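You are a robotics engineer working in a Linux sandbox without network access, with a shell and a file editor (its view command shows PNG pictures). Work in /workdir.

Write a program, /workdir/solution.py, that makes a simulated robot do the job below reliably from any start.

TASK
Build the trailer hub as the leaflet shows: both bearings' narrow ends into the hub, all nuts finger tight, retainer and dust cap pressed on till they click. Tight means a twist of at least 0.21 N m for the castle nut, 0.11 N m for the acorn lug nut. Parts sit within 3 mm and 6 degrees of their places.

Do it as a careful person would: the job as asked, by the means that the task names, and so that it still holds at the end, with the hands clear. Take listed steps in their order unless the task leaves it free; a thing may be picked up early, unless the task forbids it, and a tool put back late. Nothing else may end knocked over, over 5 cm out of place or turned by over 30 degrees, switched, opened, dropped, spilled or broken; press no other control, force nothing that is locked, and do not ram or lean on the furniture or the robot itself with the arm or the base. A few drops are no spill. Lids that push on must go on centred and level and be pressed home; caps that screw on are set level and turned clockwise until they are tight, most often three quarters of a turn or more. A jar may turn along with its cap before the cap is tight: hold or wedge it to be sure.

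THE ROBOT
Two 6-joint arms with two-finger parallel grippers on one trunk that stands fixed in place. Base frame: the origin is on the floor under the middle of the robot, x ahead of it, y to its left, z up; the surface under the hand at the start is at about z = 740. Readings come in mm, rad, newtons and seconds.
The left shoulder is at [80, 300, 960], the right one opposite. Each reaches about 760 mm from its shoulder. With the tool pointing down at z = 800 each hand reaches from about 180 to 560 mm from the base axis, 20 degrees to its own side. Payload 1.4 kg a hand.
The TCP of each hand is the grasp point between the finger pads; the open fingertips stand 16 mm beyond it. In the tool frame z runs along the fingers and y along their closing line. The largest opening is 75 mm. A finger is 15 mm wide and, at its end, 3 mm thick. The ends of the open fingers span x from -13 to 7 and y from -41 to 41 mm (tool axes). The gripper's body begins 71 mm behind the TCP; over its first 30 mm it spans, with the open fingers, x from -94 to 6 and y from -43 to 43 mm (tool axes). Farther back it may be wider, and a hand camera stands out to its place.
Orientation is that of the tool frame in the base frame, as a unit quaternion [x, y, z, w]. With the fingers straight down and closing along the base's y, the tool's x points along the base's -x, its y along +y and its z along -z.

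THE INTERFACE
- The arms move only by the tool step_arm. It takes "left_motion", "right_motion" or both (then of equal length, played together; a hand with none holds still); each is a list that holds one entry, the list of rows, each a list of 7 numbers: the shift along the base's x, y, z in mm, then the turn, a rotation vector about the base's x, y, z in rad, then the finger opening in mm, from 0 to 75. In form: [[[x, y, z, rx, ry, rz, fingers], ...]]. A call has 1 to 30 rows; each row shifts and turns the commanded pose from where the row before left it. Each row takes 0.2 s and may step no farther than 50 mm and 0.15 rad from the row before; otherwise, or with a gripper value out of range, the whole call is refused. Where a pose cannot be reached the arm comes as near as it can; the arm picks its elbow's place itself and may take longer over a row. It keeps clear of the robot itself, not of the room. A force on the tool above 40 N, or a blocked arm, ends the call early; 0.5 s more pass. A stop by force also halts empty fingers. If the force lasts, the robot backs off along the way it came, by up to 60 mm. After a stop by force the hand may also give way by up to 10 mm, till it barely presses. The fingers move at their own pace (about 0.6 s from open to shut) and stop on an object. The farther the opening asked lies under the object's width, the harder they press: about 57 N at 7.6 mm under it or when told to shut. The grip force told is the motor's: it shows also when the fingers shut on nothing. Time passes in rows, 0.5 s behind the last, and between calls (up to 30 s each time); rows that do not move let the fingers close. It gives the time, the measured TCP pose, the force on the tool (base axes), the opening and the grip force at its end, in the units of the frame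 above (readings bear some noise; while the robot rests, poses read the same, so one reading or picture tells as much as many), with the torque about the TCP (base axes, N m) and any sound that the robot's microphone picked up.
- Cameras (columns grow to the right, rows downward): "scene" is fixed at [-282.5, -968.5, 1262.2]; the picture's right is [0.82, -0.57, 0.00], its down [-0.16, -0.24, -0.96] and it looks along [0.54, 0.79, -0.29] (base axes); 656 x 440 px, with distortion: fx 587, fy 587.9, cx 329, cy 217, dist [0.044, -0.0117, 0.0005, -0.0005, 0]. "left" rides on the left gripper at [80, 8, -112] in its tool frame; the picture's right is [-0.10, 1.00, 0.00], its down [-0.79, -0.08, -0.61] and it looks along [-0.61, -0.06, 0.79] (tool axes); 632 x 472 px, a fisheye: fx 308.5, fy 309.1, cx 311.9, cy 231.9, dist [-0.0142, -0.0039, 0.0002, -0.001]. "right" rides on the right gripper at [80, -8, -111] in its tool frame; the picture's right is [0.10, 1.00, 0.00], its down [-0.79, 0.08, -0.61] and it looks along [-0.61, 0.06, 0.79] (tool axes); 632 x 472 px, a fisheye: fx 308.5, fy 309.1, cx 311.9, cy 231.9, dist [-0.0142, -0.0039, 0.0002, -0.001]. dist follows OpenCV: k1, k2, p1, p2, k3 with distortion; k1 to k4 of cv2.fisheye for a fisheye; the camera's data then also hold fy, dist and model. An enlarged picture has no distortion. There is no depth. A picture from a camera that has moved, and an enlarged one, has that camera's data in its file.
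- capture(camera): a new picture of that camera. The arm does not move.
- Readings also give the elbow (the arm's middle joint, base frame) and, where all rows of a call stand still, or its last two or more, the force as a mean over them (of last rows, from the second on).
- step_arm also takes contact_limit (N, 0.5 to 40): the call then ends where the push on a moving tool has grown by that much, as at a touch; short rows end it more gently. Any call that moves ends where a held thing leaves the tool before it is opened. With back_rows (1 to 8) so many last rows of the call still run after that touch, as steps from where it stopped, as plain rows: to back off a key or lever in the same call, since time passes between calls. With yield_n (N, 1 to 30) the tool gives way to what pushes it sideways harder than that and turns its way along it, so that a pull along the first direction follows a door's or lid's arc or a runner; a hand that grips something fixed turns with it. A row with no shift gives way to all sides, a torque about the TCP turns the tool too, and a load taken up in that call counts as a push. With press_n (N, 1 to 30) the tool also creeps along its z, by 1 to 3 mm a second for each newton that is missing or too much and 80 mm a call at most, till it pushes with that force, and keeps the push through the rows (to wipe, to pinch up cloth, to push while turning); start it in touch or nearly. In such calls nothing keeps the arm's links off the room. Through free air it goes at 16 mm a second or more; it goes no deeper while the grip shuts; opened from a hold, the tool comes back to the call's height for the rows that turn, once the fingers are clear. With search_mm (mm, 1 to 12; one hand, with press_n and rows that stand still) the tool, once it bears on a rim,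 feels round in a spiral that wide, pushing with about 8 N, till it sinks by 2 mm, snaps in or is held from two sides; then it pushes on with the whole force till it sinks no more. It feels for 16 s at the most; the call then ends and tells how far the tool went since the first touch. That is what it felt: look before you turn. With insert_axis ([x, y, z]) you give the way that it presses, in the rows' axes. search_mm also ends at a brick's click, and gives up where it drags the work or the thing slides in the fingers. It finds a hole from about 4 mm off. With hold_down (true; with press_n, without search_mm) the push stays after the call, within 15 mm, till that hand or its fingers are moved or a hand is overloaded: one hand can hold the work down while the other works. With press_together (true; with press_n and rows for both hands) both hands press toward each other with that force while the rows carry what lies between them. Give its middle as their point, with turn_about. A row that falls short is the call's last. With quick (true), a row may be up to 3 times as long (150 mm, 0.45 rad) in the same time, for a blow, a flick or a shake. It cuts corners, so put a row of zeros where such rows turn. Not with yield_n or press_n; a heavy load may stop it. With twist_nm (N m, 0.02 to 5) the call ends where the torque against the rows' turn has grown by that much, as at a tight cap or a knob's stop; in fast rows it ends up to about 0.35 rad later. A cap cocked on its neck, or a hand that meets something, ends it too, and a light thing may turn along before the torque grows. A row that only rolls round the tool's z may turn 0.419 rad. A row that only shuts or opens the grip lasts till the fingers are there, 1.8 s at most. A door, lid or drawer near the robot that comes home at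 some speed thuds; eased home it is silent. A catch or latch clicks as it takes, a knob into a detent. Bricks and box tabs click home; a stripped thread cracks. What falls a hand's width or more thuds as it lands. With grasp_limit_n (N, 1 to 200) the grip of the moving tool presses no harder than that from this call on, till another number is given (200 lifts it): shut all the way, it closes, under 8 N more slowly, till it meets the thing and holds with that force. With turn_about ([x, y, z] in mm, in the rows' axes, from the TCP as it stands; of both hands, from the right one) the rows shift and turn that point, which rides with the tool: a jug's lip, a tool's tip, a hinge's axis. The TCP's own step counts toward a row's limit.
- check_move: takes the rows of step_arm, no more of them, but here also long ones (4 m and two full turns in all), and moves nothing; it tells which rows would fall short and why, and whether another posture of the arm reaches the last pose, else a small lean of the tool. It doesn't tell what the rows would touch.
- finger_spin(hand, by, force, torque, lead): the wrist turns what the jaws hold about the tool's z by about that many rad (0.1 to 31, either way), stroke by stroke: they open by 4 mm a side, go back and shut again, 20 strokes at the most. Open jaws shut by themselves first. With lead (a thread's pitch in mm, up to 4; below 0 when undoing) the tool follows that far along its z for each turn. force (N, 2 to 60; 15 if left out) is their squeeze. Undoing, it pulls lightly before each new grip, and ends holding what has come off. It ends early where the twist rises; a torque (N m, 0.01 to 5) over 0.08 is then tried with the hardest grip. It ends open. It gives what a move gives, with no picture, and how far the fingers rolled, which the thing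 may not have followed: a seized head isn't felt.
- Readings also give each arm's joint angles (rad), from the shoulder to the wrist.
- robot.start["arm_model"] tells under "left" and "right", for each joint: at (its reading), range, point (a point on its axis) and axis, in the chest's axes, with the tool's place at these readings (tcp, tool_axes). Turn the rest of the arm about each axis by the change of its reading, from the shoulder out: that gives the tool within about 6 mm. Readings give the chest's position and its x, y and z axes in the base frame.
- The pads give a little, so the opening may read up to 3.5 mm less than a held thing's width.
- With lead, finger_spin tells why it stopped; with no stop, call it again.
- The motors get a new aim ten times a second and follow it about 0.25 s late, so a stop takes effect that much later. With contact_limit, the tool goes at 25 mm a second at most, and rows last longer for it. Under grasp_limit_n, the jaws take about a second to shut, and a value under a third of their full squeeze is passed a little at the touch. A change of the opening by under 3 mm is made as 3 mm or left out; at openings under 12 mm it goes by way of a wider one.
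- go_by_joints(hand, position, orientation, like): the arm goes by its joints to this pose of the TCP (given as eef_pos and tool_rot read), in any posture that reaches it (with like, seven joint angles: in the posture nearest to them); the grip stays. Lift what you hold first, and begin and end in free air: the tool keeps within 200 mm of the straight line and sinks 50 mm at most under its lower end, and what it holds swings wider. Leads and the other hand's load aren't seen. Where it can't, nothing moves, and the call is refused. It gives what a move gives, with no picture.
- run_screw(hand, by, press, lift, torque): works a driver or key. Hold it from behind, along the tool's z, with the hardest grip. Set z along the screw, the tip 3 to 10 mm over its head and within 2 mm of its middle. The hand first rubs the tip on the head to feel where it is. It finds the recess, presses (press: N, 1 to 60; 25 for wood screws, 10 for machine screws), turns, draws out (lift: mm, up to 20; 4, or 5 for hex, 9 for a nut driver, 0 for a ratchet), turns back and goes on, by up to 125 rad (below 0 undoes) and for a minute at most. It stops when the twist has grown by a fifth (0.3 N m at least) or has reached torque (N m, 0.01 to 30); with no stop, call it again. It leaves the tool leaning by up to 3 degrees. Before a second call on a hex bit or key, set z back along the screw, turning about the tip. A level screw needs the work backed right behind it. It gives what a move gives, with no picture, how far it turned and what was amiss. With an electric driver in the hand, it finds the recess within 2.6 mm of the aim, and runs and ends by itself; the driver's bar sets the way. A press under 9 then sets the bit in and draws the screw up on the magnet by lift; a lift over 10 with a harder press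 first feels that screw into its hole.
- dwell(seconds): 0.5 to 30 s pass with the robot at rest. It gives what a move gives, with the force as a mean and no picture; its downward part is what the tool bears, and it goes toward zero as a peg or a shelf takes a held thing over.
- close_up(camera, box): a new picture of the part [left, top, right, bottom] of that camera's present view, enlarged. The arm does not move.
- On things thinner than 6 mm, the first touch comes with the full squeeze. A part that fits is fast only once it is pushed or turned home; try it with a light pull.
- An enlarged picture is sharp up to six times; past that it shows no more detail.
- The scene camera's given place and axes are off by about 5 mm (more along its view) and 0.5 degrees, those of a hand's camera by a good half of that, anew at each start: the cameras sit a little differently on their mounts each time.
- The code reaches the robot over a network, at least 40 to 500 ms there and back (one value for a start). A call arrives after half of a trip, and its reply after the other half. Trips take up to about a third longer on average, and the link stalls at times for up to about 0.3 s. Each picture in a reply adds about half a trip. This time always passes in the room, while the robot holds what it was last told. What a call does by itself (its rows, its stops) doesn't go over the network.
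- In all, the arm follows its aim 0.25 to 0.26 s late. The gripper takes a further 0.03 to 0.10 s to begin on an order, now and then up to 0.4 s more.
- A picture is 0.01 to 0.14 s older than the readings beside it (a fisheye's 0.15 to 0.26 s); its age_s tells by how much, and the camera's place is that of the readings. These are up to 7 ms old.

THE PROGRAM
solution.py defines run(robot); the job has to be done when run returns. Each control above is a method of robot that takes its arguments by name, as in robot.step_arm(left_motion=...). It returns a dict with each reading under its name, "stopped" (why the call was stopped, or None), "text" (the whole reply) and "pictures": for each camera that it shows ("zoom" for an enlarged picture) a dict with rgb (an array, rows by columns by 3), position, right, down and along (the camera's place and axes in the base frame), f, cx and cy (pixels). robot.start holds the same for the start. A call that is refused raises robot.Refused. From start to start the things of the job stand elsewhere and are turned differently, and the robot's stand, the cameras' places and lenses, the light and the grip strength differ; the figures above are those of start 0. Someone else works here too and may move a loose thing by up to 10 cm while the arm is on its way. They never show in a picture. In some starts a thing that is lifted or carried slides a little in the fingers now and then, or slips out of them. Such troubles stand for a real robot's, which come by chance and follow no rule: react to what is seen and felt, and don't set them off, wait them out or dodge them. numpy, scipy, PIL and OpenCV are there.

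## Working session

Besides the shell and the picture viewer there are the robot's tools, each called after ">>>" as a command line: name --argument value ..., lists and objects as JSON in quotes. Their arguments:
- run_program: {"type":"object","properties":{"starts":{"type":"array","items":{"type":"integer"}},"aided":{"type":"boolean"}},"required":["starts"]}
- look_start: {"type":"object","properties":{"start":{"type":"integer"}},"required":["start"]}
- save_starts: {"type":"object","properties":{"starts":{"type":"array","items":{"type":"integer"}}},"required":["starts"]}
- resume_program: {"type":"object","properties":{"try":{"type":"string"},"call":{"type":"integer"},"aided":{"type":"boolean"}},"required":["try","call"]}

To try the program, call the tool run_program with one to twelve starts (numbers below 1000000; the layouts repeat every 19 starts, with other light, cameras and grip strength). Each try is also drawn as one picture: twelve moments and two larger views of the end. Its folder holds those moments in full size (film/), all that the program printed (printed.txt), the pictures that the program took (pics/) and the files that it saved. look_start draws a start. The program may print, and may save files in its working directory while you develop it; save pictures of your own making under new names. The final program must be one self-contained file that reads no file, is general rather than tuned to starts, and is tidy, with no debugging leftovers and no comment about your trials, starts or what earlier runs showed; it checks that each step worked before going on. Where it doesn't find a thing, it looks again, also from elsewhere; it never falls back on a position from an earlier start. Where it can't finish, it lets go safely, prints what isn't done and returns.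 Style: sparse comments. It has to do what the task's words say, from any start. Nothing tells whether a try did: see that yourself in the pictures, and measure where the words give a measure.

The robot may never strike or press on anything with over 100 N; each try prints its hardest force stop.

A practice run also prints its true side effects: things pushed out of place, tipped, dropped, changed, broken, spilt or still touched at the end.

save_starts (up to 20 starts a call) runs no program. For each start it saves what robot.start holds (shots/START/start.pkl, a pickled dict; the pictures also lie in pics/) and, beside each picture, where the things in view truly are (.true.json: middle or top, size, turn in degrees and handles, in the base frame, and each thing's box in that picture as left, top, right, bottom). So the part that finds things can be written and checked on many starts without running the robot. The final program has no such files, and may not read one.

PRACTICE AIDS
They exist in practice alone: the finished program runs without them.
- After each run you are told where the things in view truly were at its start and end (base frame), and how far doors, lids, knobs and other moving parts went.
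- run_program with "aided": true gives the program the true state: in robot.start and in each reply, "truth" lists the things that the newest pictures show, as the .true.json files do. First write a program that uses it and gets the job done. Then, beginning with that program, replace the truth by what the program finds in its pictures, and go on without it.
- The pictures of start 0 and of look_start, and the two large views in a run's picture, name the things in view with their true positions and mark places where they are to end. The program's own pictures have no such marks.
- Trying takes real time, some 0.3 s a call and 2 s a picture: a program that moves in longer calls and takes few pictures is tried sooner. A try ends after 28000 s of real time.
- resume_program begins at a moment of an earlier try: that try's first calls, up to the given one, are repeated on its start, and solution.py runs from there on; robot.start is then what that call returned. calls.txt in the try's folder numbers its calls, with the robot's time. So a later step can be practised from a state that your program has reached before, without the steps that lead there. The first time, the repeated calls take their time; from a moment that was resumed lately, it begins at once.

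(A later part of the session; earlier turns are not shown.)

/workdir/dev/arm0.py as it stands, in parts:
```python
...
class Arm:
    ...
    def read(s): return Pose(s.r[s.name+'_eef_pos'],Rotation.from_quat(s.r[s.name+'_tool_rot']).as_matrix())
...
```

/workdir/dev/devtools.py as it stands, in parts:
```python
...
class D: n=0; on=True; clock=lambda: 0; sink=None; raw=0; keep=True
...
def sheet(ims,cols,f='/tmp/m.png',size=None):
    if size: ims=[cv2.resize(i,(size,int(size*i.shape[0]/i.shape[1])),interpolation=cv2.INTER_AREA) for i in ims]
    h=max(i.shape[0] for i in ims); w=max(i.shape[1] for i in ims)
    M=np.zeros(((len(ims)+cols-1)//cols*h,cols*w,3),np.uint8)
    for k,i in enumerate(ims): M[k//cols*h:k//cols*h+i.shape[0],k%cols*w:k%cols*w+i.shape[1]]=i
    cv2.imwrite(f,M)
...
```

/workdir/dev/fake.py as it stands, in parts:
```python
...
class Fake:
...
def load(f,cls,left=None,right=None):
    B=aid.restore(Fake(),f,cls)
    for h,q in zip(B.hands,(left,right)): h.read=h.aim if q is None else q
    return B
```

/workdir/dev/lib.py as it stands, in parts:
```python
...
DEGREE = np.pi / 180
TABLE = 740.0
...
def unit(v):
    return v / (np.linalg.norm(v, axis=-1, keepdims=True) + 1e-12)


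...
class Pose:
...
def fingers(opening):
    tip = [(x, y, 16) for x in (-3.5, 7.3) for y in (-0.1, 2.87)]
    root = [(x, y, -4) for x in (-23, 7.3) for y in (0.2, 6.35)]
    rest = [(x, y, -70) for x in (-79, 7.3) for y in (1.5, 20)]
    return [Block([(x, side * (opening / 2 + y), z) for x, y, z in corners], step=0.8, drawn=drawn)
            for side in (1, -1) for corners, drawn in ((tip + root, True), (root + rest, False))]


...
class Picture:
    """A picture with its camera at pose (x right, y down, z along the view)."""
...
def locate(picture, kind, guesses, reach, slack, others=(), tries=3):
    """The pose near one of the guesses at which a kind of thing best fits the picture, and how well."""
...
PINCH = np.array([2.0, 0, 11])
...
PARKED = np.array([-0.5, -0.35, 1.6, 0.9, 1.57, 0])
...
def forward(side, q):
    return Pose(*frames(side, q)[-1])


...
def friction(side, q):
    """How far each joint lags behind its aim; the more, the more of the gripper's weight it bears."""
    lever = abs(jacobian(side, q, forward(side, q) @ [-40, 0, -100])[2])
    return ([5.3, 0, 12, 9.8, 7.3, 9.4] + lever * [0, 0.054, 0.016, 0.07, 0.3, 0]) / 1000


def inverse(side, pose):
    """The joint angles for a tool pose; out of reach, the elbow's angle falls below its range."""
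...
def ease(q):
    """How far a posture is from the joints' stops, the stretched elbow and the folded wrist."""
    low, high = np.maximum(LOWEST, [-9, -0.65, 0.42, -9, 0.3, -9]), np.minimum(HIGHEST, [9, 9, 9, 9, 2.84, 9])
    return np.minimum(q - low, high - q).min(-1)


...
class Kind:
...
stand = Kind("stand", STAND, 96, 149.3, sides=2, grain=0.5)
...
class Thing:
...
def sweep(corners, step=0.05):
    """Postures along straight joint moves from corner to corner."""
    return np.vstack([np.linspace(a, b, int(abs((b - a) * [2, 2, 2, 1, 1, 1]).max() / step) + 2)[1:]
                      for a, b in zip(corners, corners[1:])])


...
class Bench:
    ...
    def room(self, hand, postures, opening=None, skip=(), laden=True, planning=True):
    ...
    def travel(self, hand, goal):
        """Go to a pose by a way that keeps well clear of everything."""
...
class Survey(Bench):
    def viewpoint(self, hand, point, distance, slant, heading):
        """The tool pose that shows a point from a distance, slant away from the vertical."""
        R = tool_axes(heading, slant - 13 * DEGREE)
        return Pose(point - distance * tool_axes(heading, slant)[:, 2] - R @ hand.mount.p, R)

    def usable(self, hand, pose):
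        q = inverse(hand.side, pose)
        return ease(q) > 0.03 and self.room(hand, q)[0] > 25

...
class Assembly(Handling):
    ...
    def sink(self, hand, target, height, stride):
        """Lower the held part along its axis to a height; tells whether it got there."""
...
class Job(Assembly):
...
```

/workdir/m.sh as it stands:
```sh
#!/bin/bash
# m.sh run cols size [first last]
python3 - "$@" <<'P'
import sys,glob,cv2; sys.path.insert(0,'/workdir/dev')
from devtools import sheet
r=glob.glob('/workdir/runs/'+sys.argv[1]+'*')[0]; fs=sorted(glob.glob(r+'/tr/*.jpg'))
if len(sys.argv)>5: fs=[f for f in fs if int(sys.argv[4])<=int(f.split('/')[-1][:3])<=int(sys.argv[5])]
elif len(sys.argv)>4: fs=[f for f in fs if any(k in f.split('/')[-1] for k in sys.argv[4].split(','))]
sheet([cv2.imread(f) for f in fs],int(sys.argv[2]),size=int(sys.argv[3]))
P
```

```bash
cd /workdir && for s in 19 21 24 27 29; do echo "== $s"; grep -E "found|leaflet|hub\?|camera" runs/048_start$s/log.txt | cut -c1-100 | head -20; grep calibrate runs/048_start$s/log.txt | tail -2 | cut -c1-170; done
```

```text
== 19
  40.9 camera left [ 1.34  3.44 -2.75] 0.59
  77.5 camera right [0.69 1.04 0.77] 0.60
 142.0 hub? [404. 366. 748.] [388.61 364.44 740.65] 0.84
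 142.0 leaflet [746.66 103.69   0.  ] -13.00 235.00
 150.2 found dust cap [283.09 191.37 758.  ] tilt 0.00
 150.2 found grease seal [ 276.13 -125.22  744.8 ] tilt 0.00
 150.2 found lug nut [406.61  -9.25 754.83] tilt 108.45
 150.2 found outer bearing [ 349.61 -227.72  757.3 ] tilt 0.00
 150.2 found lug nut [ 369.45 -114.73  760.43] tilt 91.94
 150.2 found washer [ 434.52 -238.67  759.45] tilt 0.00
 158.7 found retainer [522.92  87.02 753.91] tilt 20.88
 158.7 found lug nut [ 583.3  -193.87  750.75] tilt 93.02
 158.7 found lug nut [ 581.12 -137.51  750.16] tilt 91.02
 158.7 found lug nut [ 484.7  -303.95  750.83] tilt 93.28
 174.2 found inner bearing [ 452.64 -175.89  757.3 ] tilt 0.00
 186.5 found castle nut [519.52 170.44 753.71] tilt 26.18
 131.0 calibrate right [-1.59 -0.04 -0.04  1.14 -2.18  1.92] [] rms [1.11 0.74 0.55 1.39 0.65 0.73]
 133.2 calibrate right [-1.57 -0.08  0.    0.97 -2.23  2.09] [] rms [0.92 1.27 0.76 1.48 0.75 0.64]
== 21
  38.4 camera left [ 3.07  2.55 -3.29] 0.63
  85.9 camera right [ 2.42 -1.8  -7.39] 0.59
 153.4 hub? [402. 510. 748.] [391.07 502.15 741.76] 0.84
 153.4 leaflet [704.44 280.63   0.  ] -3.00 235.71
 162.3 found lug nut [234.1  126.85 751.03] tilt 93.99
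 162.3 found outer bearing [ 265.24 -111.71  757.3 ] tilt 0.00
 162.3 found lug nut [ 435.87 -206.13  751.03] tilt 93.96
 162.3 found inner bearing [336.04 -30.93 757.3 ] tilt 0.00
 162.3 found washer [ 349.8  -128.66  759.45] tilt 0.00
 168.7 found retainer [566.73 -90.03 747.3 ] tilt 0.00
 168.7 found lug nut [485.18  -5.72 750.61] tilt 92.55
 176.9 found lug nut [306.45 225.8  750.46] tilt 92.02
 196.0 found lug nut [534.33 172.57 750.81] tilt 93.24
 199.2 found dust cap [255.28 503.98 758.  ] tilt 0.00
 199.2 found castle nut [297.86 307.1  748.1 ] tilt 0.00
 199.2 found grease seal [246.58 373.47 744.8 ] tilt 0.00
 140.2 calibrate right [-0.41  1.29 -1.09  1.83  2.05 -4.72] [] rms [0.62 0.64 1.01 1.6  0.65 0.75]
 142.2 calibrate right [-0.33  1.34 -1.34  1.99  2.1  -4.44] [] rms [0.64 0.83 1.07 1.57 0.71 0.86]
== 24
  46.7 camera left [-0.65 -1.15 -1.04] 0.59
  93.9 camera right [ 0.08 -1.11 -5.76] 0.61
 163.2 hub? [524. 472. 748.] [504.3  455.74 743.11] 0.89
 163.2 leaflet [800.64 282.59   0.  ] -5.00 296.52
 173.6 found grease seal [336.02 168.95 750.81] tilt 14.26
 173.6 found lug nut [286.2   23.88 751.09] tilt 94.19
 173.6 found outer bearing [408.97 -24.97 757.3 ] tilt 0.00
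 180.7 found retainer [551.12  46.06 757.3 ] tilt 0.00
 180.7 found lug nut [ 598.47 -110.23  750.94] tilt 93.67
 180.7 found lug nut [ 544.88 -119.52  750.89] tilt 93.51
 180.7 found washer [498.89 -18.08 759.45] tilt 0.00
 205.5 found lug nut [638.35 304.22 750.55] tilt 92.33
 209.9 found dust cap [315.87 428.06 758.  ] tilt 0.00
 209.9 found castle nut [355.34 325.11 748.1 ] tilt 0.00
 209.9 found lug nut [412.41 295.17 750.89] tilt 93.50
 224.9 found inner bearing [496.16 131.26 757.3 ] tilt 0.00
 147.4 calibrate right [ 0.46  0.48 -1.32  0.02  0.05 -2.75] [] rms [0.22 0.88 0.6  0.92 0.3  0.51]
 150.7 calibrate right [ 0.53  0.43 -1.25 -0.07  0.09 -2.54] [] rms [0.3  0.84 0.6  1.01 0.3  0.52]
== 27
  41.1 camera left [-3.63 -0.48  1.92] 0.56
  89.4 camera right [-3.51  1.6  -0.73] 0.57
 152.2 hub? [426. 616. 748.] [414.06 589.71 723.99] 0.26
 155.7 hub? [428. 618. 748.] [414.02 591.91 744.76] 0.87
 155.7 leaflet [768.08 308.35   0.  ] -10.00 239.01
 164.6 found inner bearing [316.7  111.83 762.16] tilt 82.61
 164.6 found inner bearing [315.28  55.79 762.16] tilt 82.62
 164.6 found grease seal [ 313.02 -127.97  744.8 ] tilt 0.00
 164.6 found outer bearing [351.71 -25.16 757.3 ] tilt 0.00
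 176.9 found retainer [480.24  39.23 757.3 ] tilt 0.00
 176.9 found lug nut [456.69 -97.71 750.97] tilt 93.76
 176.9 found lug nut [529.52  37.92 760.6 ] tilt 92.53
 176.9 found lug nut [571.35 -16.8  750.03] tilt 90.61
 176.9 found washer [449.23 -27.69 759.45] tilt 0.00
 176.9 found outer bearing [364.15 -13.93 757.3 ] tilt 0.00
 176.9 found lug nut [456.6  -97.4  750.95] tilt 93.69
 186.2 found grease seal [ 327.59 -119.    755.1 ] tilt 25.51
 186.2 found inner bearing [325.33 286.75 747.3 ] tilt 0.00
 218.7 found castle nut [592.51 343.01 748.1 ] tilt 0.00
 225.6 found dust cap [296.2  390.08 758.  ] tilt 0.00
 137.6 calibrate right [-1.44  0.98 -0.98  1.83 -1.43 -3.09] [] rms [1.01 0.95 1.03 1.49 0.81 0.89]
 140.5 calibrate right [-1.26  1.12 -1.33  2.03 -1.29 -2.82] [] rms [1.08 1.42 0.94 1.35 0.67 0.85]
== 29
  39.4 camera left [-0.32 -1.14 -5.02] 0.61
  77.1 camera right [-6.58 -2.83  0.8 ] 0.58
 142.9 hub? [510. 450. 748.] [490.5  434.5  740.83] 0.83
 142.9 leaflet [728.06 149.68   0.  ] -7.00 235.00
 152.2 found retainer [292.26  83.44 754.15] tilt 21.73
 152.2 found lug nut [342.19 179.16 750.56] tilt 92.38
 152.2 found lug nut [270.9   11.57 750.47] tilt 92.06
 152.2 found lug nut [246.39 -58.51 751.13] tilt 94.31
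 152.2 found outer bearing [347.65 -78.21 757.3 ] tilt 0.00
 152.2 found castle nut [295.2  213.43 748.1 ] tilt 0.00
 159.0 found lug nut [570.55  65.22 751.03] tilt 93.96
 159.0 found lug nut [ 535.69 -128.56  760.29] tilt 91.45
 159.0 found washer [432.55 -88.23 759.45] tilt 0.00
 195.2 found dust cap [311.5  579.45 758.  ] tilt 0.00
 195.2 found grease seal [308.49 414.51 744.8 ] tilt 0.00
 195.2 found inner bearing [352.78 343.87 747.3 ] tilt 0.00
 370.2 found grease seal [339.98 458.5  744.8 ] tilt 0.00
 128.8 calibrate right [-0.66  0.81 -0.45  2.98  1.53 -0.06] [] rms [0.8  0.82 0.84 1.7  0.98 0.7 ]
 131.2 calibrate right [-0.48  0.91 -0.66  2.99  1.79  0.21] [] rms [0.72 1.02 0.96 1.62 0.98 0.84]
```

```bash
cd /workdir && sed -n '1,/STEP 0/p' runs/048_start27/log.txt | grep -E "seen board|fix|calibrate" | tail -16 | cut -c1-190; ls runs/048_start27/tr | tr '\n' ' ' | cut -c1-900; ./m.sh 048_start27 6 260 14 43
```

```text
 101.6 calibrate right [-1.41  0.7  -0.21  1.31 -1.1  -3.47] [] rms [0.55 0.35 0.3  1.83 1.95 0.53]
 107.3 calibrate right [-1.59  0.8  -0.56  1.76 -1.67 -3.44] [] rms [1.08 0.34 0.26 1.6  0.71 0.29]
 111.2 calibrate right [-1.71  0.94 -0.94  2.04 -1.8  -3.5 ] [] rms [0.74 0.41 0.81 1.52 0.62 0.26]
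 123.5   seen board left [1.32 4.14 1.94] 0.71
 123.5 calibrate left [-0.04 -0.42 -1.11 -0.33  0.05  1.03] [458.41 300.58   0.01 443.16  54.76  -1.61] rms [1.   0.34 0.45 0.9  0.53 0.38]
 125.7   seen board left [0.32 0.22 1.68] 0.70
 125.7 calibrate left [-0.05 -0.4  -1.11 -0.36  0.09  1.01] [458.52 300.9    0.01 443.74  55.22  -1.61] rms [0.94 0.34 0.47 0.94 0.58 0.36]
 137.6   seen board right [-4.41 -4.96 -2.93] 0.62
 137.6 calibrate right [-1.44  0.98 -0.98  1.83 -1.43 -3.09] [] rms [1.01 0.95 1.03 1.49 0.81 0.89]
 140.5   seen board right [ 1.   -6.22 -1.38] 0.63
 140.5 calibrate right [-1.26  1.12 -1.33  2.03 -1.29 -2.82] [] rms [1.08 1.42 0.94 1.35 0.67 0.85]
 176.9   fix board [ -7.55 -14.12  -9.34] 0.57
 186.2   fix board [-6.89 -7.77 -2.73] 0.66
 198.6   fix board [-4.32 -2.33 -1.43] 0.71
 218.7   fix board [ 1.   -1.56  1.05] 0.64
 225.6   fix stand [-6.81  1.47 -1.76] 0.56
001_fingers.jpg 002_stand.jpg 003_stand.jpg 004_stand.jpg 005_stand.jpg 006_stand.jpg 007_stand.jpg 008_stand.jpg 009_fingers.jpg 010_stand.jpg 011_stand.jpg 012_stand.jpg 013_board.jpg 014_board.jpg 015_board.jpg 016_board.jpg 017_hub.jpg 018_hub.jpg 019_hub.jpg 020_innerbearing.jpg 021_innerbearing.jpg 022_innerbearing.jpg 023_innerbearing.jpg 024_greaseseal.jpg 025_outerbearing.jpg 026_greaseseal.jpg 027_board.jpg 028_retainer.jpg 029_lugnut.jpg 030_lugnut.jpg 031_lugnut.jpg 032_washer.jpg 033_outerbearing.jpg 034_lugnut.jpg 035_board.jpg 036_greaseseal.jpg 037_innerbearing.jpg 038_board.jpg 039_innerbearing.jpg 040_board.jpg 041_castlenut.jpg 042_stand.jpg 043_dustcap.jpg 044_innerbearing.jpg 045_washer.jpg 046_washer.jpg 047_washer.jpg 048_washer.jpg 049_lugnut.jpg 050_lugnut.jpg 051_washer.jpg 052_lugnut.jpg 053_lugnut.jpg 054_greaseseal.jpg 055_greaseseal.jpg 056_greaseseal.jpg 05
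```

View /tmp/m.png

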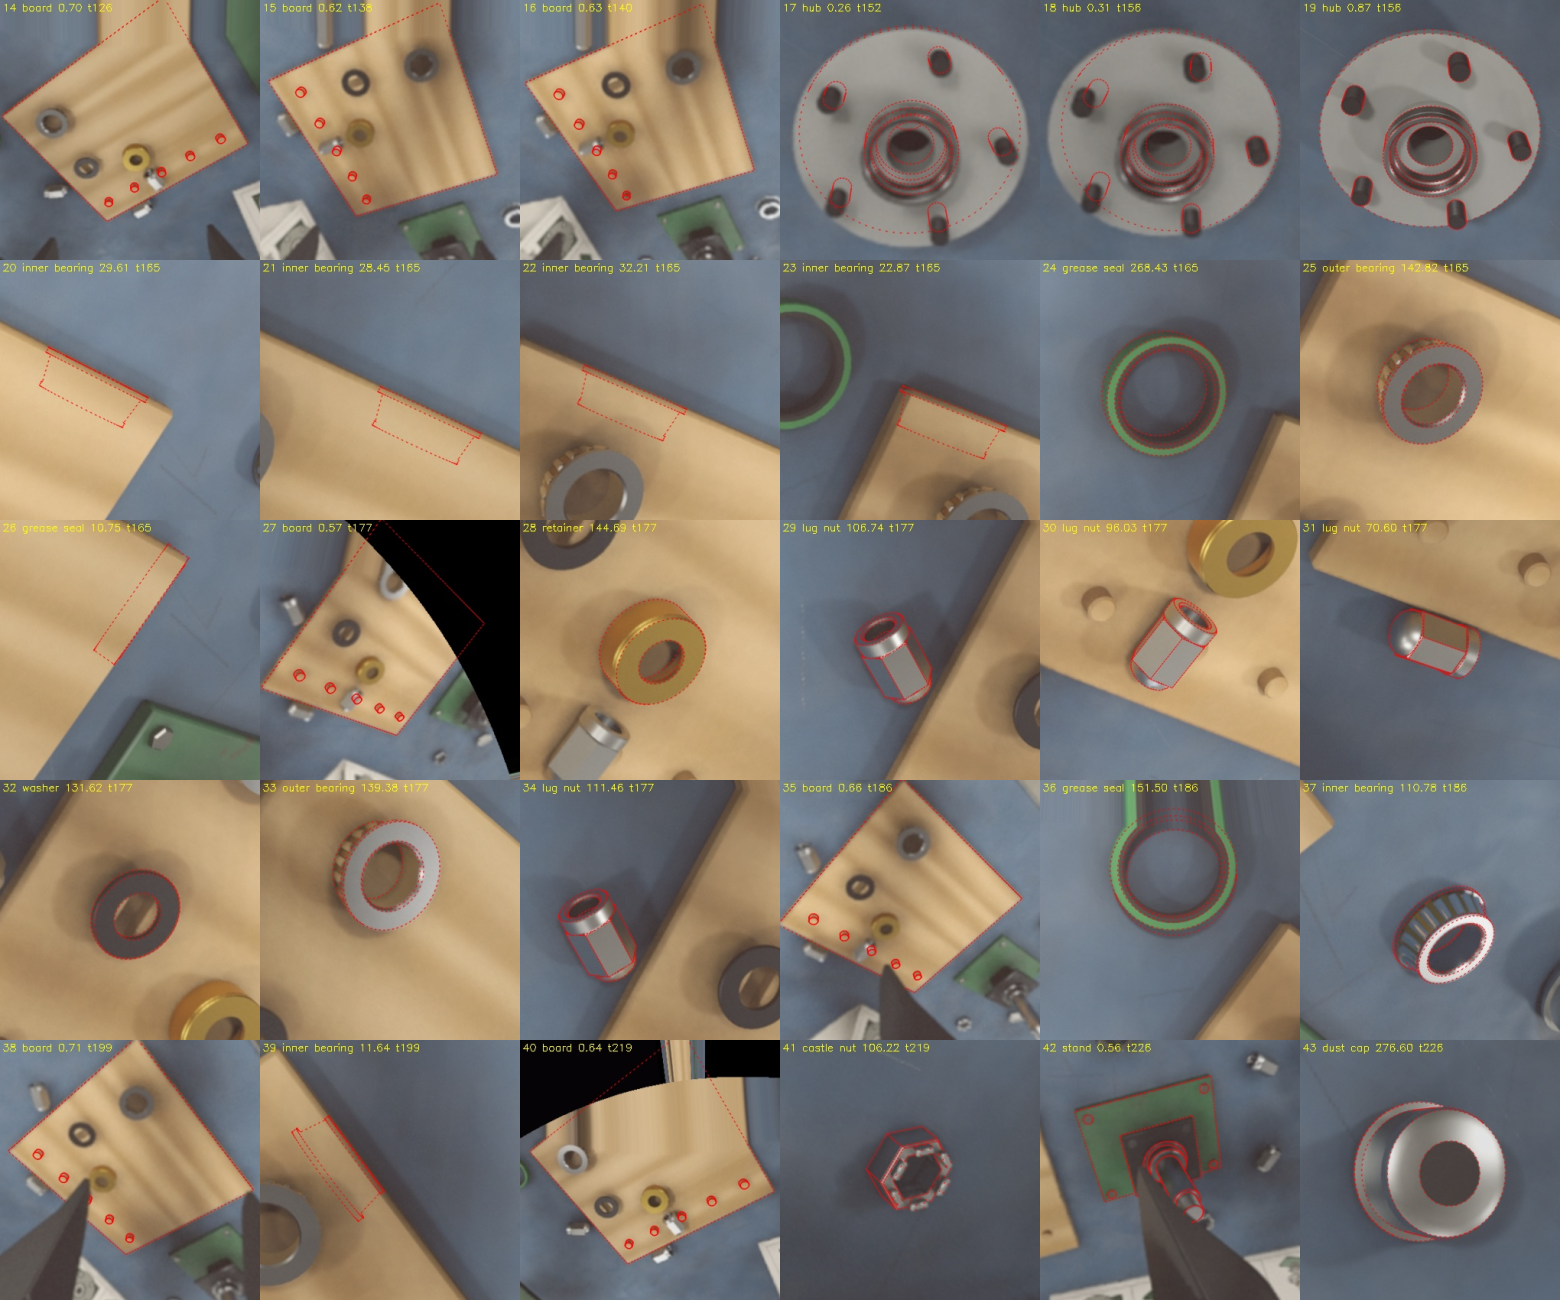

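```bash
cd /workdir && cat dev/fake.py | head -30; cat > dev/d6.py <<'EOF'
from dry import *
import glob
devtools.D.on=False
B=Job(fake.Fake(13)); h=B.left
o=pickle.load(open(sorted(glob.glob('/workdir/runs/048_start32/raw/*.pkl'))[-1],'rb'))
B.right.read=PARKED.copy(); h.offsets=o['offsets']; B.stand=Thing(stand,Pose([455,103,TABLE])); B.t=0;B.bumps=[];B.step=0;B.nut=B.aimed=None
h.B=B; ch=np.random.default_rng(1); print(o['read'],ease(o['read']),B.room(h,o['read']+o['offsets']))
n=0
while n<150:
    p=B.viewpoint(h,B.stand.centre,ch.uniform(230,330),ch.uniform(18,60)*DEGREE,ch.uniform(-1.8,1.8))
    if not B.usable(h,p): continue
    n+=1; h.read=o['read'].copy()
    try: B.travel(h,p)
    except Trouble: print('fail',p.p,inverse(1,p),B.room(h,inverse(1,p)),B.room(h,inverse(1,p),planning=False))
EOF
cd dev && timeout 500 python3 d6.py | head; grep -E "travel" ../runs/048_start32/log.txt
```

```text
import pickle,numpy as np,sys
sys.path.insert(0,'/workdir/dev')
from lib import *
import aid,devtools
class Fake:
    class Refused(Exception): pass
    def __init__(s,n=2): s.start=pickle.load(open('/workdir/shots/%d/start.pkl'%n,'rb'))
def load(f,cls,left=None,right=None):
    B=aid.restore(Fake(),f,cls)
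    for h,q in zip(B.hands,(left,right)): h.read=h.aim if q is None else q
    return B
[0.44 0.76 0.91 1.45 1.74 1.36] 0.07963943362746484 [32.5]
   5.2   travel left [ 340.96  453.34 1173.83] attempts 0 n 31
   9.6   travel right [ 328.3  -253.37 1008.54] attempts 0 n 10
  11.7   travel right [ 489.19 -242.65  995.67] attempts 0 n 19
  15.2   travel right [ 397.71 -136.63 1002.74] attempts 0 n 13
  18.0   travel right [ 305.85  -35.24 1007.05] attempts 0 n 15
  21.1   travel right [ 340.96 -453.34 1173.83] attempts 0 n 53
  27.9   travel left [468.97  97.93 986.28] attempts 0 n 39
  33.0   travel left [ 325.72  222.13 1009.6 ] attempts 0 n 14
  35.9   travel left [490.93 375.63 996.23] attempts 0 n 20
  39.3   travel left [ 311.64  475.58 1007.95] attempts 0 n 18
  42.5   travel left [ 426.14  205.31 1000.88] attempts 0 n 35
  47.7   travel left [ 393.1   117.39 1000.88] attempts 0 n 11
  50.4   travel left [326.98 133.2  975.92] attempts 0 n 40
  56.6   travel left [353.47  43.93 960.04] attempts 0 n 25
  60.9   travel left [410.63 176.39 981.68] attempts 0 n 43
  67.0   travel left [458.57  97.8  949.6 ] attempts 0 n 43
    self.travel(hand, max(poses, key=lambda pose: min(
  File "/workdir/dev/snap/1798465972/lib.py", line 844, in travel
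  73.1   travel left [ 340.96  453.34 1173.83] attempts 0 n 45
```

```bash
cd /workdir/dev && python3 - <<'EOF'
s=open('d6.py').read()
s=s.replace("n=0\nwhile n<150:","n=0\nwhile n<900:").replace("    n+=1; h.read","    n+=1\n    if n%1 or np.linalg.norm((inverse(1,p)-o['read'])*[1,2,2,1,1,.4])<2.2: continue\n    h.read")
open('d6.py','w').write(s)
EOF
timeout 500 python3 d6.py | head -8
```

```text
[0.44 0.76 0.91 1.45 1.74 1.36] 0.07963943362746484 [32.5]
```

```bash
cd /workdir/dev && cat > d6.py <<'EOF'
from dry import *
import glob,collections
devtools.D.on=False
B=Job(fake.Fake(13)); h=B.left
O=[pickle.load(open(f,'rb')) for f in sorted(glob.glob('/workdir/runs/048_start32/raw/*.pkl'))]; o=O[-1]
B.right.read=PARKED.copy(); h.offsets=np.radians([-0.01,-0.18,-0.98,0.24,1.04,-0.99]); B.stand=Thing(stand,Pose([455,103,TABLE])); B.t=0;B.bumps=[];B.step=0;B.nut=B.aimed=None
h.B=B; ch=np.random.default_rng(1)
n=0; seen=[x['read'] for x in O[-5:]]; A=[]
lib.log=lambda *a: A.append(a[4])
while n<700:
    p=B.viewpoint(h,B.stand.centre,ch.uniform(230,330),ch.uniform(18,60)*DEGREE,ch.uniform(-1.8,1.8))
    if not B.usable(h,p): continue
    n+=1; h.read=o['read'].copy()
    try: B.travel(h,p)
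    except Trouble: print('fail',p.p,inverse(1,p),B.room(h,inverse(1,p)),B.room(h,inverse(1,p),planning=False))
print(sorted(A)[-20:])
EOF
timeout 550 python3 d6.py | head -8
```

```text
[0, 0, 0, 0, 0, 0, 0, 0, 0, 0, 0, 0, 0, 0, 0, 0, 0, 6, 6, 109]
```

```bash
cd /workdir/dev && python3 - <<'EOF'
s=open('d6.py').read()
s=s.replace("    try: B.travel(h,p)\n","    try:\n        B.travel(h,p)\n        if A[-1]>5:\n            q=inverse(1,p); path=sweep([o['read']+h.offsets,q]); print(A[-1],p.p,q,ease(q),B.room(h,path,planning=False).round(),B.room(h,path).min())\n")
open('d6.py','w').write(s)
EOF
timeout 550 python3 d6.py | head -8
```

```text
6 [443.63 198.07 941.49] [ 0.05  0.42  1.54  1.12  0.81 -1.47] 0.4140484680316934 [31. 31. 31. 31. 31. 32. 32. 32. 32. 32. 31. 31. 31. 30. 30. 29. 29. 28. 27. 27. 26. 25. 24. 24. 23. 22. 21. 20. 19. 18. 18. 17. 16. 15. 15. 14. 13. 13. 12. 12. 12. 12. 12. 12. 12. 12. 13. 13. 14. 15. 16. 17. 18. 20.
 21. 23. 25.] 11.547302
109 [465.64 198.97 943.24] [ 0.05  0.66  1.16  1.47  0.82 -1.78] 0.06278832858108041 [31. 31. 30. 30. 30. 30. 30. 30. 31. 31. 32. 32. 32. 32. 31. 31. 30. 30. 29. 29. 28. 28. 27. 26. 25. 25. 24. 23. 22. 22. 21. 20. 19. 18. 17. 17. 16. 15. 14. 14. 13. 12. 12. 12. 11. 11. 11. 11. 11. 11. 12. 12. 13. 13.
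 14. 15. 17. 18. 19. 21. 23. 25. 27.] 10.872986
6 [375.57  31.63 944.53] [0.92 0.53 1.37 1.24 2.36 1.56] 0.28835664938946537 [30. 28. 27. 25. 24. 24. 23. 22. 22. 22. 22. 22. 23. 23. 24. 25. 26. 27. 28.] 21.962463
[0, 0, 0, 0, 0, 0, 0, 0, 0, 0, 0, 0, 0, 0, 0, 0, 0, 6, 6, 109]
```

```bash
cd /workdir && python3 - <<'EOF'
import pickle,glob
last=None
for f in sorted(glob.glob('runs/048_start27/raw/*.pkl')):
    o=pickle.load(open(f,'rb'))
    for t in o['truth'] or []:
        if 'board' in t['name']:
            v=(t['centre'],t['yaw'])
            if v!=last: print(f[-7:],o['t'],v); last=v
EOF
sed -n '/STEP 0/,$p' runs/048_start27/log.txt | cut -c1-150 | head -48;  sed -n '/STEP 0/,$p' runs/048_start24/log.txt | cut -c1-150 | head -18
```

```text
001.pkl 11.3 ([439.0, 54.0, 749.0], -93.0)
088.pkl 325.4 ([439.0, 53.0, 749.0], -93.0)
090.pkl 343.1 ([436.0, 50.0, 749.0], -92.0)
094.pkl 358.6 ([436.0, 52.0, 749.0], -92.0)
096.pkl 374.0 ([433.0, 49.0, 749.0], -91.0)
104.pkl 420.5 ([435.0, 49.0, 749.0], -91.0)
106.pkl 437.5 ([434.0, 52.0, 749.0], -91.0)
109.pkl 452.4 ([435.0, 52.0, 749.0], -91.0)
 225.6 STEP 0 grease seal
 225.6   travel left [ 327.27 -119.46  812.36] attempts 0 n 39
 246.5   see grease seal (array([-1.29, -9.33, -3.57]), 0.8) 0.78
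 246.5   travel left [ 330.44 -115.17  811.4 ] attempts 0 n 13
 249.3   see grease seal (array([ 2.19, -8.63, -1.47]), 0.8) 0.78
 251.1   see grease seal (array([-1.58, -1.92, -1.06]), 0.5) 0.73
 252.8    settle [-0.81 -3.31 -3.27 -0.52 -0.21 -0.13] [  9.93   8.09   0.   -22.51   0.     7.25]
 253.8    settle [-1.1  -3.01 -3.77 -0.45 -0.15 -0.13] [  9.9    9.07  -0.   -20.6    0.     6.27]
 255.0    settle [-0.66 -2.69 -3.06 -0.57 -0.29 -0.27] [  7.95   7.53   0.   -20.37   0.     0.  ]
 256.1   gripping, miss [ 3.36 -1.58  4.05]
 259.4   lifted grease seal w 34.00 2.70
 259.4   feel grease seal [ 5.11  0.45 -2.45] [ 0.54 11.09  0.16] 0.51 w 34.00
 259.4 TROUBLE grease seal 0 held badly ['fit', 'bring_on']
 259.4 SAVED trouble1 after call 133
 262.4   feel grease seal [ 0.33  0.06 -0.76] [-0.21  0.25 -0.01] 0.49 w 34.00
 262.4   travel left [273.1 -34.6 791.8] attempts 0 n 38
 278.0   see grease seal (array([-0.51,  0.89, -2.51]), 1.0) 0.73
 278.0   put grease seal [267.98 -25.29 745.22] [0.01 0.01 1.  ]
 278.0   travel left [266.55 -29.66 804.18] attempts 0 n 14
 281.4   see grease seal (array([0.12, 0.77, 6.97]), 0.9) 0.73
 283.2   see grease seal (array([ 1.51,  0.57, -0.33]), 0.9) 0.73
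 285.1    settle [-0.19  3.1  -2.46  0.83  0.3   0.09] [-4.31  0.   15.62 -2.57  0.   -4.4 ]
 286.1    settle [-0.46  3.03 -1.82  1.15  0.43  0.12] [ 0.    0.   15.15  0.    6.11 -6.61]
 287.2    settle [-0.57  2.99 -1.95  1.3   0.45  0.24] [ 0.    9.22  0.   13.85  6.29  0.  ]
 288.2   gripping, miss [ 3.31 -1.72  2.28]
 292.3   lifted grease seal w 34.50 2.40
 292.3   feel grease seal [3.01 0.12 1.53] [ 0.51 11.05  0.28] 0.55 w 34.50
 292.3 TROUBLE grease seal 1 held badly ['fit', 'bring_on']
 292.3 SAVED trouble2 after call 154
 295.5   feel grease seal [ 0.07 -0.01 -0.07] [-0.02  0.08  0.  ] 0.55 w 34.50
 295.5   travel left [403.71 102.52 806.67] attempts 2 n 28
 311.3   see grease seal (array([-0.53,  0.85,  3.  ]), 0.3) 0.86
 311.3   put grease seal [398.2  105.53 754.92] [0. 0. 1.]
 311.3   travel left [401.85 108.69 814.08] attempts 0 n 21
 315.0   see grease seal (array([ 2.82, -1.32,  4.67]), 0.4) 0.88
 317.0   see grease seal (array([-2.36, -0.86,  0.26]), 0.4) 0.81
 318.9    settle [-0.55 -0.7  -1.59  0.07  0.24 -0.11] [ 3.32  0.    6.59 -7.77  0.    4.12]
 320.0    settle [-0.32 -0.78 -0.86  0.03  0.16 -0.11] [ 3.43  0.    3.23 -4.79  0.    2.92]
 321.1    settle [-0.22 -0.33 -0.78  0.05  0.2  -0.06] [ 0.    0.    4.04 -4.41 -2.67  3.66]
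 322.1   gripping, miss [ 0.25 -0.47  0.43]
 325.4   lifted grease seal w 34.00 2.30
 325.4   feel grease seal [2.52 0.21 0.33] [ 1.9  12.46  0.49] 0.59 w 34.00
 325.4 TROUBLE grease seal 2 held badly ['fit', 'bring_on']
 325.4 SAVED trouble3 after call 176
 328.6   feel grease seal [-0.01 -0.11  0.03] [0.67 0.03 0.03] 0.60 w 34.00
 328.6   travel left [403.92 124.09 804.86] attempts 0 n 16
 343.1   see grease seal (array([-3.  , -0.58,  0.74]), 0.4) 0.85
 343.1   put grease seal [393.8  127.77 754.98] [ 0.01 -0.    1.  ]
 224.9 STEP 0 grease seal
 224.9   travel left [337.59 167.98 807.95] attempts 2 n 39
 234.3   see grease seal (array([7.54, 0.16, 1.65]), 15.9) 0.81
 236.7   see grease seal (array([0.35, 0.28, 0.88]), 14.8) 0.69
 239.1    settle [-0.09 -0.68 -2.05 -0.16 -0.17  0.05] [ 0.    6.04  0.   -6.87 -4.38  4.56]
 240.4    settle [-0.13 -1.15 -0.49 -0.16 -0.27 -0.03] [ 5.21  0.    0.   -3.54  0.    5.01]
 241.7    settle [-0.86  0.42 -0.11  0.02  0.09 -0.05] [0.   0.   0.   5.45 0.   0.  ]
 243.0   gripping, miss [ 0.6  -1.74  0.22]
 246.9   lifted grease seal w 34.30 1.80
 246.9   feel grease seal [ 4.75  1.58 -3.28] [1.37 9.25 0.39] 0.51 w 34.30
 246.9 TROUBLE grease seal 0 held badly ['fit', 'bring_on']
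 246.9 SAVED trouble1 after call 107
 250.8   feel grease seal [ 0.88 -0.05 -1.31] [2.07 1.25 0.26] 0.50 w 34.30
 250.8 TROUBLE grease seal 1 nowhere to put the grease seal ['recover', 'set_down', 'put']
 250.8 SAVED trouble2 after call 110
 258.2   feel grease seal [-0.07 -0.03  0.02] [0.33 0.07 0.03] 0.50 w 34.30
 258.2 TROUBLE grease seal 2 nowhere to put the grease seal ['recover', 'set_down', 'put']
 258.2 SAVED trouble3 after call 113
```

```bash
cd /workdir && cat > dev/t_fing.py <<'EOF'
import sys,glob,pickle; sys.path.insert(0,'/workdir/dev')
from lib import *
import devtools; devtools.D.on=False; devtools.D.sink=[]
ims=[]
for r in sorted(glob.glob('/workdir/runs/048_start*')):
    n=0
    for f in sorted(glob.glob(r+'/raw/*.pkl')):
        o=pickle.load(open(f,'rb'))
        if o['side']<0 or not (30<o['width']<40 or 55<o['width']<70): continue
        m=Pose(*o['mount']); p=Picture(o['data'],m); w=o['width']
        k=Kind('f',fingers(w),45,10,grain=.3)
        pose,s=locate(p,k,[Pose(unit(m.p)*d) for d in np.arange(-8,8.1,2)],5,(5,.002),tries=5)
        print(r[-7:],f[-7:-4],w,m.p,pose.p,'along',(pose.p@unit(PINCH-m.p)).round(1),'%.2f'%s); n+=1
        if r.endswith('27'): ims.append(devtools.D.sink[-1])
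        if n>3: break
devtools.sheet(ims,4,size=400)
EOF
python3 dev/t_fing.py
```

```text
start19 049 63.9 [  78.72    5.8  -107.87] [-0.15  0.32  0.25] along 0.3 0.64
start19 050 63.9 [  78.72    5.8  -107.87] [-0.19  0.3   0.25] along 0.3 0.62
start19 051 34.3 [  78.72    5.8  -107.87] [-0.21  0.34  0.15] along 0.2 0.55
start19 052 34.3 [  78.72    5.8  -107.87] [-0.33  0.3   0.59] along 0.7 0.54
start21 052 63.9 [  77.13    6.16 -107.43] [-0.15  0.22  0.1 ] along 0.2 0.63
start21 053 63.9 [  77.13    6.16 -107.43] [-0.11  0.24  0.07] along 0.1 0.63
start21 054 34.5 [  77.13    6.16 -107.43] [-0.63  0.17  1.51] along 1.6 0.56
start21 055 34.5 [  77.13    6.16 -107.43] [-0.57  0.15  1.36] along 1.5 0.56
start24 051 64.0 [  79.75    8.02 -109.55] [-0.29  0.24  0.57] along 0.6 0.67
start24 052 64.0 [  79.75    8.02 -109.55] [-0.33  0.24  0.63] along 0.7 0.59
start24 053 34.3 [  79.75    8.02 -109.55] [-2.26  0.4   7.81] along 7.8 0.40
start24 054 34.3 [  79.75    8.02 -109.55] [-0.83  0.25  2.34] along 2.4 0.47
start27 075 64.0 [  82.34    8.83 -112.37] [-0.31  0.16  1.06] along 1.0 0.59
start27 076 64.0 [  82.34    8.83 -112.37] [-0.27  0.19  0.89] along 0.9 0.63
start27 077 64.0 [  82.34    8.83 -112.37] [-0.31  0.22  0.96] along 1.0 0.54
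start27 078 34.0 [  82.34    8.83 -112.37] [-0.11  0.25  0.89] along 0.8 0.52
start29 055 64.1 [  79.      8.6  -105.77] [-0.41  0.19  0.79] along 0.9 0.64
start29 056 64.1 [  79.      8.6  -105.77] [-0.39  0.2   0.85] along 0.9 0.62
start29 057 34.3 [  79.      8.6  -105.77] [-0.23  0.22  0.62] along 0.6 0.60
start29 058 34.3 [  79.      8.6  -105.77] [-0.24  0.19  0.74] along 0.7 0.62
```

View /tmp/m.png

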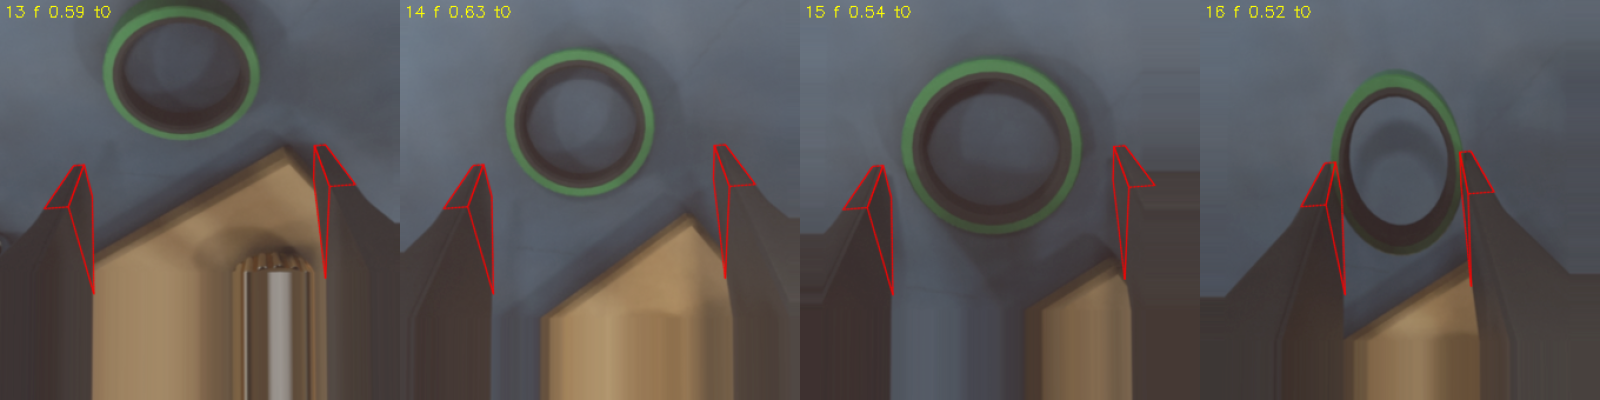

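```bash
cd /workdir && cat > dev/mv2.py <<'EOF'
import sys,glob,pickle; sys.path.insert(0,'/workdir/dev')
from lib import *
r=glob.glob('/workdir/runs/'+sys.argv[1]+'*')[0]; t0,t1=map(float,sys.argv[2:4]); f=open(r+'/moves.pkl','rb')
while True:
    try: m=pickle.load(f)
    except EOFError: break
    if t0<=m['t']<=t1:
        s=m['side']; print('%.1f'%m['t'],'n',len(m['aims']),'at',forward(s,m['read']).p.round(1),'aim',(forward(s,m['aims'][-1]).p-forward(s,m['read']).p).round(1),'dq',((m['aims'][-1]-m['read'])*1e3).round(),'fr',(friction(s,m['read'])*1e3).round(),'F',m['force'].round(1))
EOF
python3 dev/mv2.py 048_start27 249 260; python3 dev/mv2.py 048_start27 281 292;  python3 dev/mv2.py 048_start19 192 202
```

```text
249.3 n 9 at [ 323.4 -107.5  800.3] aim [ 2.1 -2.7 13.4] dq [ -4. -36.  19. -16. -14.  -4.] fr [ 5. 24. 16. 10. 14.  9.] F [ 2.  -3.1 -0.2]
251.1 n 4 at [ 325.4 -112.   765.2] aim [-4.6 -0.7 -9.3] dq [ 11.  17.   3. -10.   7.  14.] fr [ 5. 24. 16. 10. 13.  9.] F [-0.2  0.4  0.5]
252.8 n 4 at [ 325.1 -113.5  758.6] aim [ -9.4  -3.3 -14.2] dq [ 14.  30.   8. -26. -18.  13.] fr [ 5. 24. 16. 10. 13.  9.] F [0.9 3.1 6.5]
253.8 n 2 at [ 325.5 -114.   759.1] aim [ -4.8  -5.5 -13.5] dq [ 15.  31.  -1. -33.   0.  17.] fr [ 5. 25. 16. 10. 13.  9.] F [-0.7  4.4  6.1]
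255.0 n 2 at [ 324.8 -114.5  758.4] aim [ -5.4  -8.5 -15.2] dq [ 20.  35.  -2. -47.   0.  13.] fr [ 5. 25. 16. 10. 13.  9.] F [-2.   5.2  5.9]
256.1 n 2 at [ 324.8 -114.5  758.4] aim [ -8.8  -8.9 -17.5] dq [ 26.  41.  -3. -46.   0.   5.] fr [ 5. 25. 16. 10. 13.  9.] F [-1.4  7.3  7.2]
257.5 n 3 at [ 324.3 -117.9  758.7] aim [ -8.3  -5.5 -17.8] dq [ 21.  40.  -1. -36.   1.   7.] fr [ 5. 25. 16. 10. 13.  9.] F [-0.3  4.5  5.6]
259.4 n 6 at [ 325.8 -116.7  796.7] aim [ 4.  -7.3 19.6] dq [  4. -34. -15.   7.   0.   2.] fr [ 5. 25. 16. 10. 13.  9.] F [ 0.1 -0.5 -1.8]
281.4 n 9 at [264.3 -24.2 799.7] aim [-0.7  1.4 -3.5] dq [  6.  20. -12.  14.  13. -11.] fr [ 5. 22. 15. 12. 11.  9.] F [-1.8  3.   1.2]
283.2 n 4 at [264.4 -22.8 774.3] aim [ 2.6 -2.3 -4.9] dq [ -5.  22. -22.  -2.   1.  15.] fr [ 5. 22. 15. 12. 11.  9.] F [-1.5  2.6  0.9]
285.1 n 5 at [265.4 -26.1 763.4] aim [ 1.2  0.3 -6.3] dq [  1.  26. -16.   1.  13.   9.] fr [ 5. 22. 15. 12. 11.  9.] F [-0.9  2.   1.3]
286.1 n 2 at [265.8 -25.9 762.7] aim [ 0.7  7.2 -3.5] dq [ -8.   5.  14.   2.   0. -12.] fr [ 5. 22. 15. 12. 11.  9.] F [ 0.5 -5.1  3.9]
287.2 n 2 at [265.9 -25.8 762.8] aim [-0.7 11.3 -1.6] dq [ -2.   3.  20.  16.  17. -13.] fr [ 5. 22. 15. 12. 11.  9.] F [ 0.1 -4.7  3.8]
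288.2 n 2 at [265.8 -25.2 762.2] aim [-1.8 14.2 -6.1] dq [-2. 28.  3. 33. 21. -3.] fr [ 5. 22. 15. 12. 11.  9.] F [-0.1 -2.4  3.5]
290.5 n 3 at [265.5 -19.4 762.6] aim [-1.4  8.5 -6.4] dq [-2. 26. -3. 19.  8. -4.] fr [ 5. 22. 15. 12. 11.  9.] F [ 1.1 -1.1  1.4]
192.0 n 16 at [ 278.4 -125.2  797.6] aim [-3.4  0.9 -3.3] dq [  0.  13.  -5.  11. -13.   9.] fr [ 5. 26. 16. 11. 13.  9.] F [-3.3  4.1  0.6]
193.8 n 4 at [ 277.9 -128.5  773.9] aim [ 4.6 -4.1 13.1] dq [ -6. -37.  19. -17. -10.  14.] fr [ 5. 26. 16. 11. 13.  9.] F [ 2.6 -3.6 -0.5]
195.6 n 4 at [ 279.8 -127.9  762.8] aim [  1.9   5.9 -12.7] dq [ -8.  22.   8. -11.  10.   6.] fr [ 5. 26. 16. 11. 13.  9.] F [ 0.1 -0.4  3. ]
196.7 n 2 at [ 280.3 -129.1  763.8] aim [ 4.1 -2.9  1.6] dq [ -7.  -1.  -3. -14. -11.   2.] fr [ 5. 26. 16. 11. 13.  9.] F [-0.1 -1.8  0.3]
197.7 n 2 at [ 280.5 -128.9  763.7] aim [ 5.6 -1.5 -0.5] dq [ -1.  -2.  -3. -15.  20.   0.] fr [ 5. 26. 16. 11. 13.  9.] F [-1.4 -0.3  0.6]
198.7 n 2 at [ 280.8 -129.2  763.6] aim [ 6.  -1.2 -0.7] dq [ -1.  -2.  -3. -15.  23.   0.] fr [ 5. 26. 16. 11. 13.  9.] F [-0.1 -0.1  0.6]
200.2 n 3 at [ 282.  -129.1  763. ] aim [ 4.8 -1.4 -0.1] dq [ -1.  -2.  -3. -12.  16.   0.] fr [ 5. 26. 16. 11. 13.  9.] F [-0.5 -1.3  0.9]
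202.0 n 6 at [ 280.7 -127.9  801.5] aim [ 4.9 -6.  18.9] dq [  0. -21. -40.  27.   2.   2.] fr [ 5. 25. 16. 11. 13.  9.] F [ 0.   0.9 -1. ]
```

```bash
cd /workdir && python3 - <<'EOF'
import pickle,glob
for r in sorted(glob.glob('runs/048*')):
    S={}
    for f in sorted(glob.glob(r+'/raw/*.pkl'))[:50]:
        for t in pickle.load(open(f,'rb'))['truth'] or []:
            if t['tilt'] in (0,180,93): S[t['name'][-8:]]=t['size']
    print(r[-2:],{k:S[k] for k in sorted(S) if k not in ('leaflet','d gasket')})
EOF
ls runs/048_start27/tr | sed -n '54,64p' | tr '\n' ' '; ./m.sh 048_start27 3 520 54 62
```

```text
19 {' bearing': [43.0, 43.0, 14.0], ' lug nut': [22.0, 21.0, 34.0], 'ase seal': [50.0, 50.0, 10.0], 'dust cap': [55.0, 55.0, 36.0], 'e washer': [37.0, 37.0, 3.0], 'heel hub': [142.0, 143.0, 75.0], 'ts board': [260.0, 240.0, 18.0]}
21 {' bearing': [43.0, 43.0, 14.0], ' lug nut': [22.0, 21.0, 34.0], 'ase seal': [50.0, 50.0, 10.0], 'dust cap': [55.0, 55.0, 36.0], 'e washer': [37.0, 37.0, 3.0], 'heel hub': [142.0, 143.0, 75.0], 'retainer': [40.0, 40.0, 14.0], 'stle nut': [33.0, 29.0, 16.0], 'ts board': [260.0, 240.0, 18.0]}
24 {' bearing': [43.0, 43.0, 14.0], ' lug nut': [22.0, 21.0, 34.0], 'dust cap': [55.0, 55.0, 36.0], 'e washer': [37.0, 37.0, 3.0], 'heel hub': [142.0, 143.0, 75.0], 'retainer': [40.0, 40.0, 14.0], 'stle nut': [33.0, 29.0, 16.0], 'ts board': [260.0, 240.0, 18.0]}
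27 {' bearing': [43.0, 43.0, 14.0], ' lug nut': [22.0, 21.0, 34.0], 'ase seal': [50.0, 50.0, 10.0], 'dust cap': [55.0, 55.0, 36.0], 'e washer': [37.0, 37.0, 3.0], 'heel hub': [142.0, 143.0, 75.0], 'retainer': [40.0, 40.0, 14.0], 'stle nut': [33.0, 29.0, 16.0], 'ts board': [260.0, 240.0, 18.0]}
29 {' bearing': [43.0, 43.0, 14.0], ' lug nut': [22.0, 21.0, 34.0], 'ase seal': [50.0, 50.0, 10.0], 'dust cap': [55.0, 55.0, 36.0], 'e washer': [37.0, 37.0, 3.0], 'heel hub': [142.0, 143.0, 75.0], 'stle nut': [33.0, 29.0, 16.0], 'ts board': [260.0, 240.0, 18.0]}
32 {' bearing': [43.0, 43.0, 14.0], ' lug nut': [22.0, 21.0, 34.0], 'ase seal': [50.0, 50.0, 10.0], 'dust cap': [55.0, 55.0, 36.0], 'e washer': [37.0, 37.0, 3.0], 'heel hub': [142.0, 143.0, 75.0], 'retainer': [40.0, 40.0, 14.0], 'stle nut': [33.0, 29.0, 16.0], 'ts board': [260.0, 240.0, 18.0]}
054_greaseseal.jpg 055_greaseseal.jpg 056_greaseseal.jpg 057_greaseseal.jpg 058_greaseseal.jpg 059_greaseseal.jpg 060_greaseseal.jpg 061_greaseseal.jpg 062_greaseseal.jpg 063_greaseseal.jpg 064_greaseseal.jpg 
```

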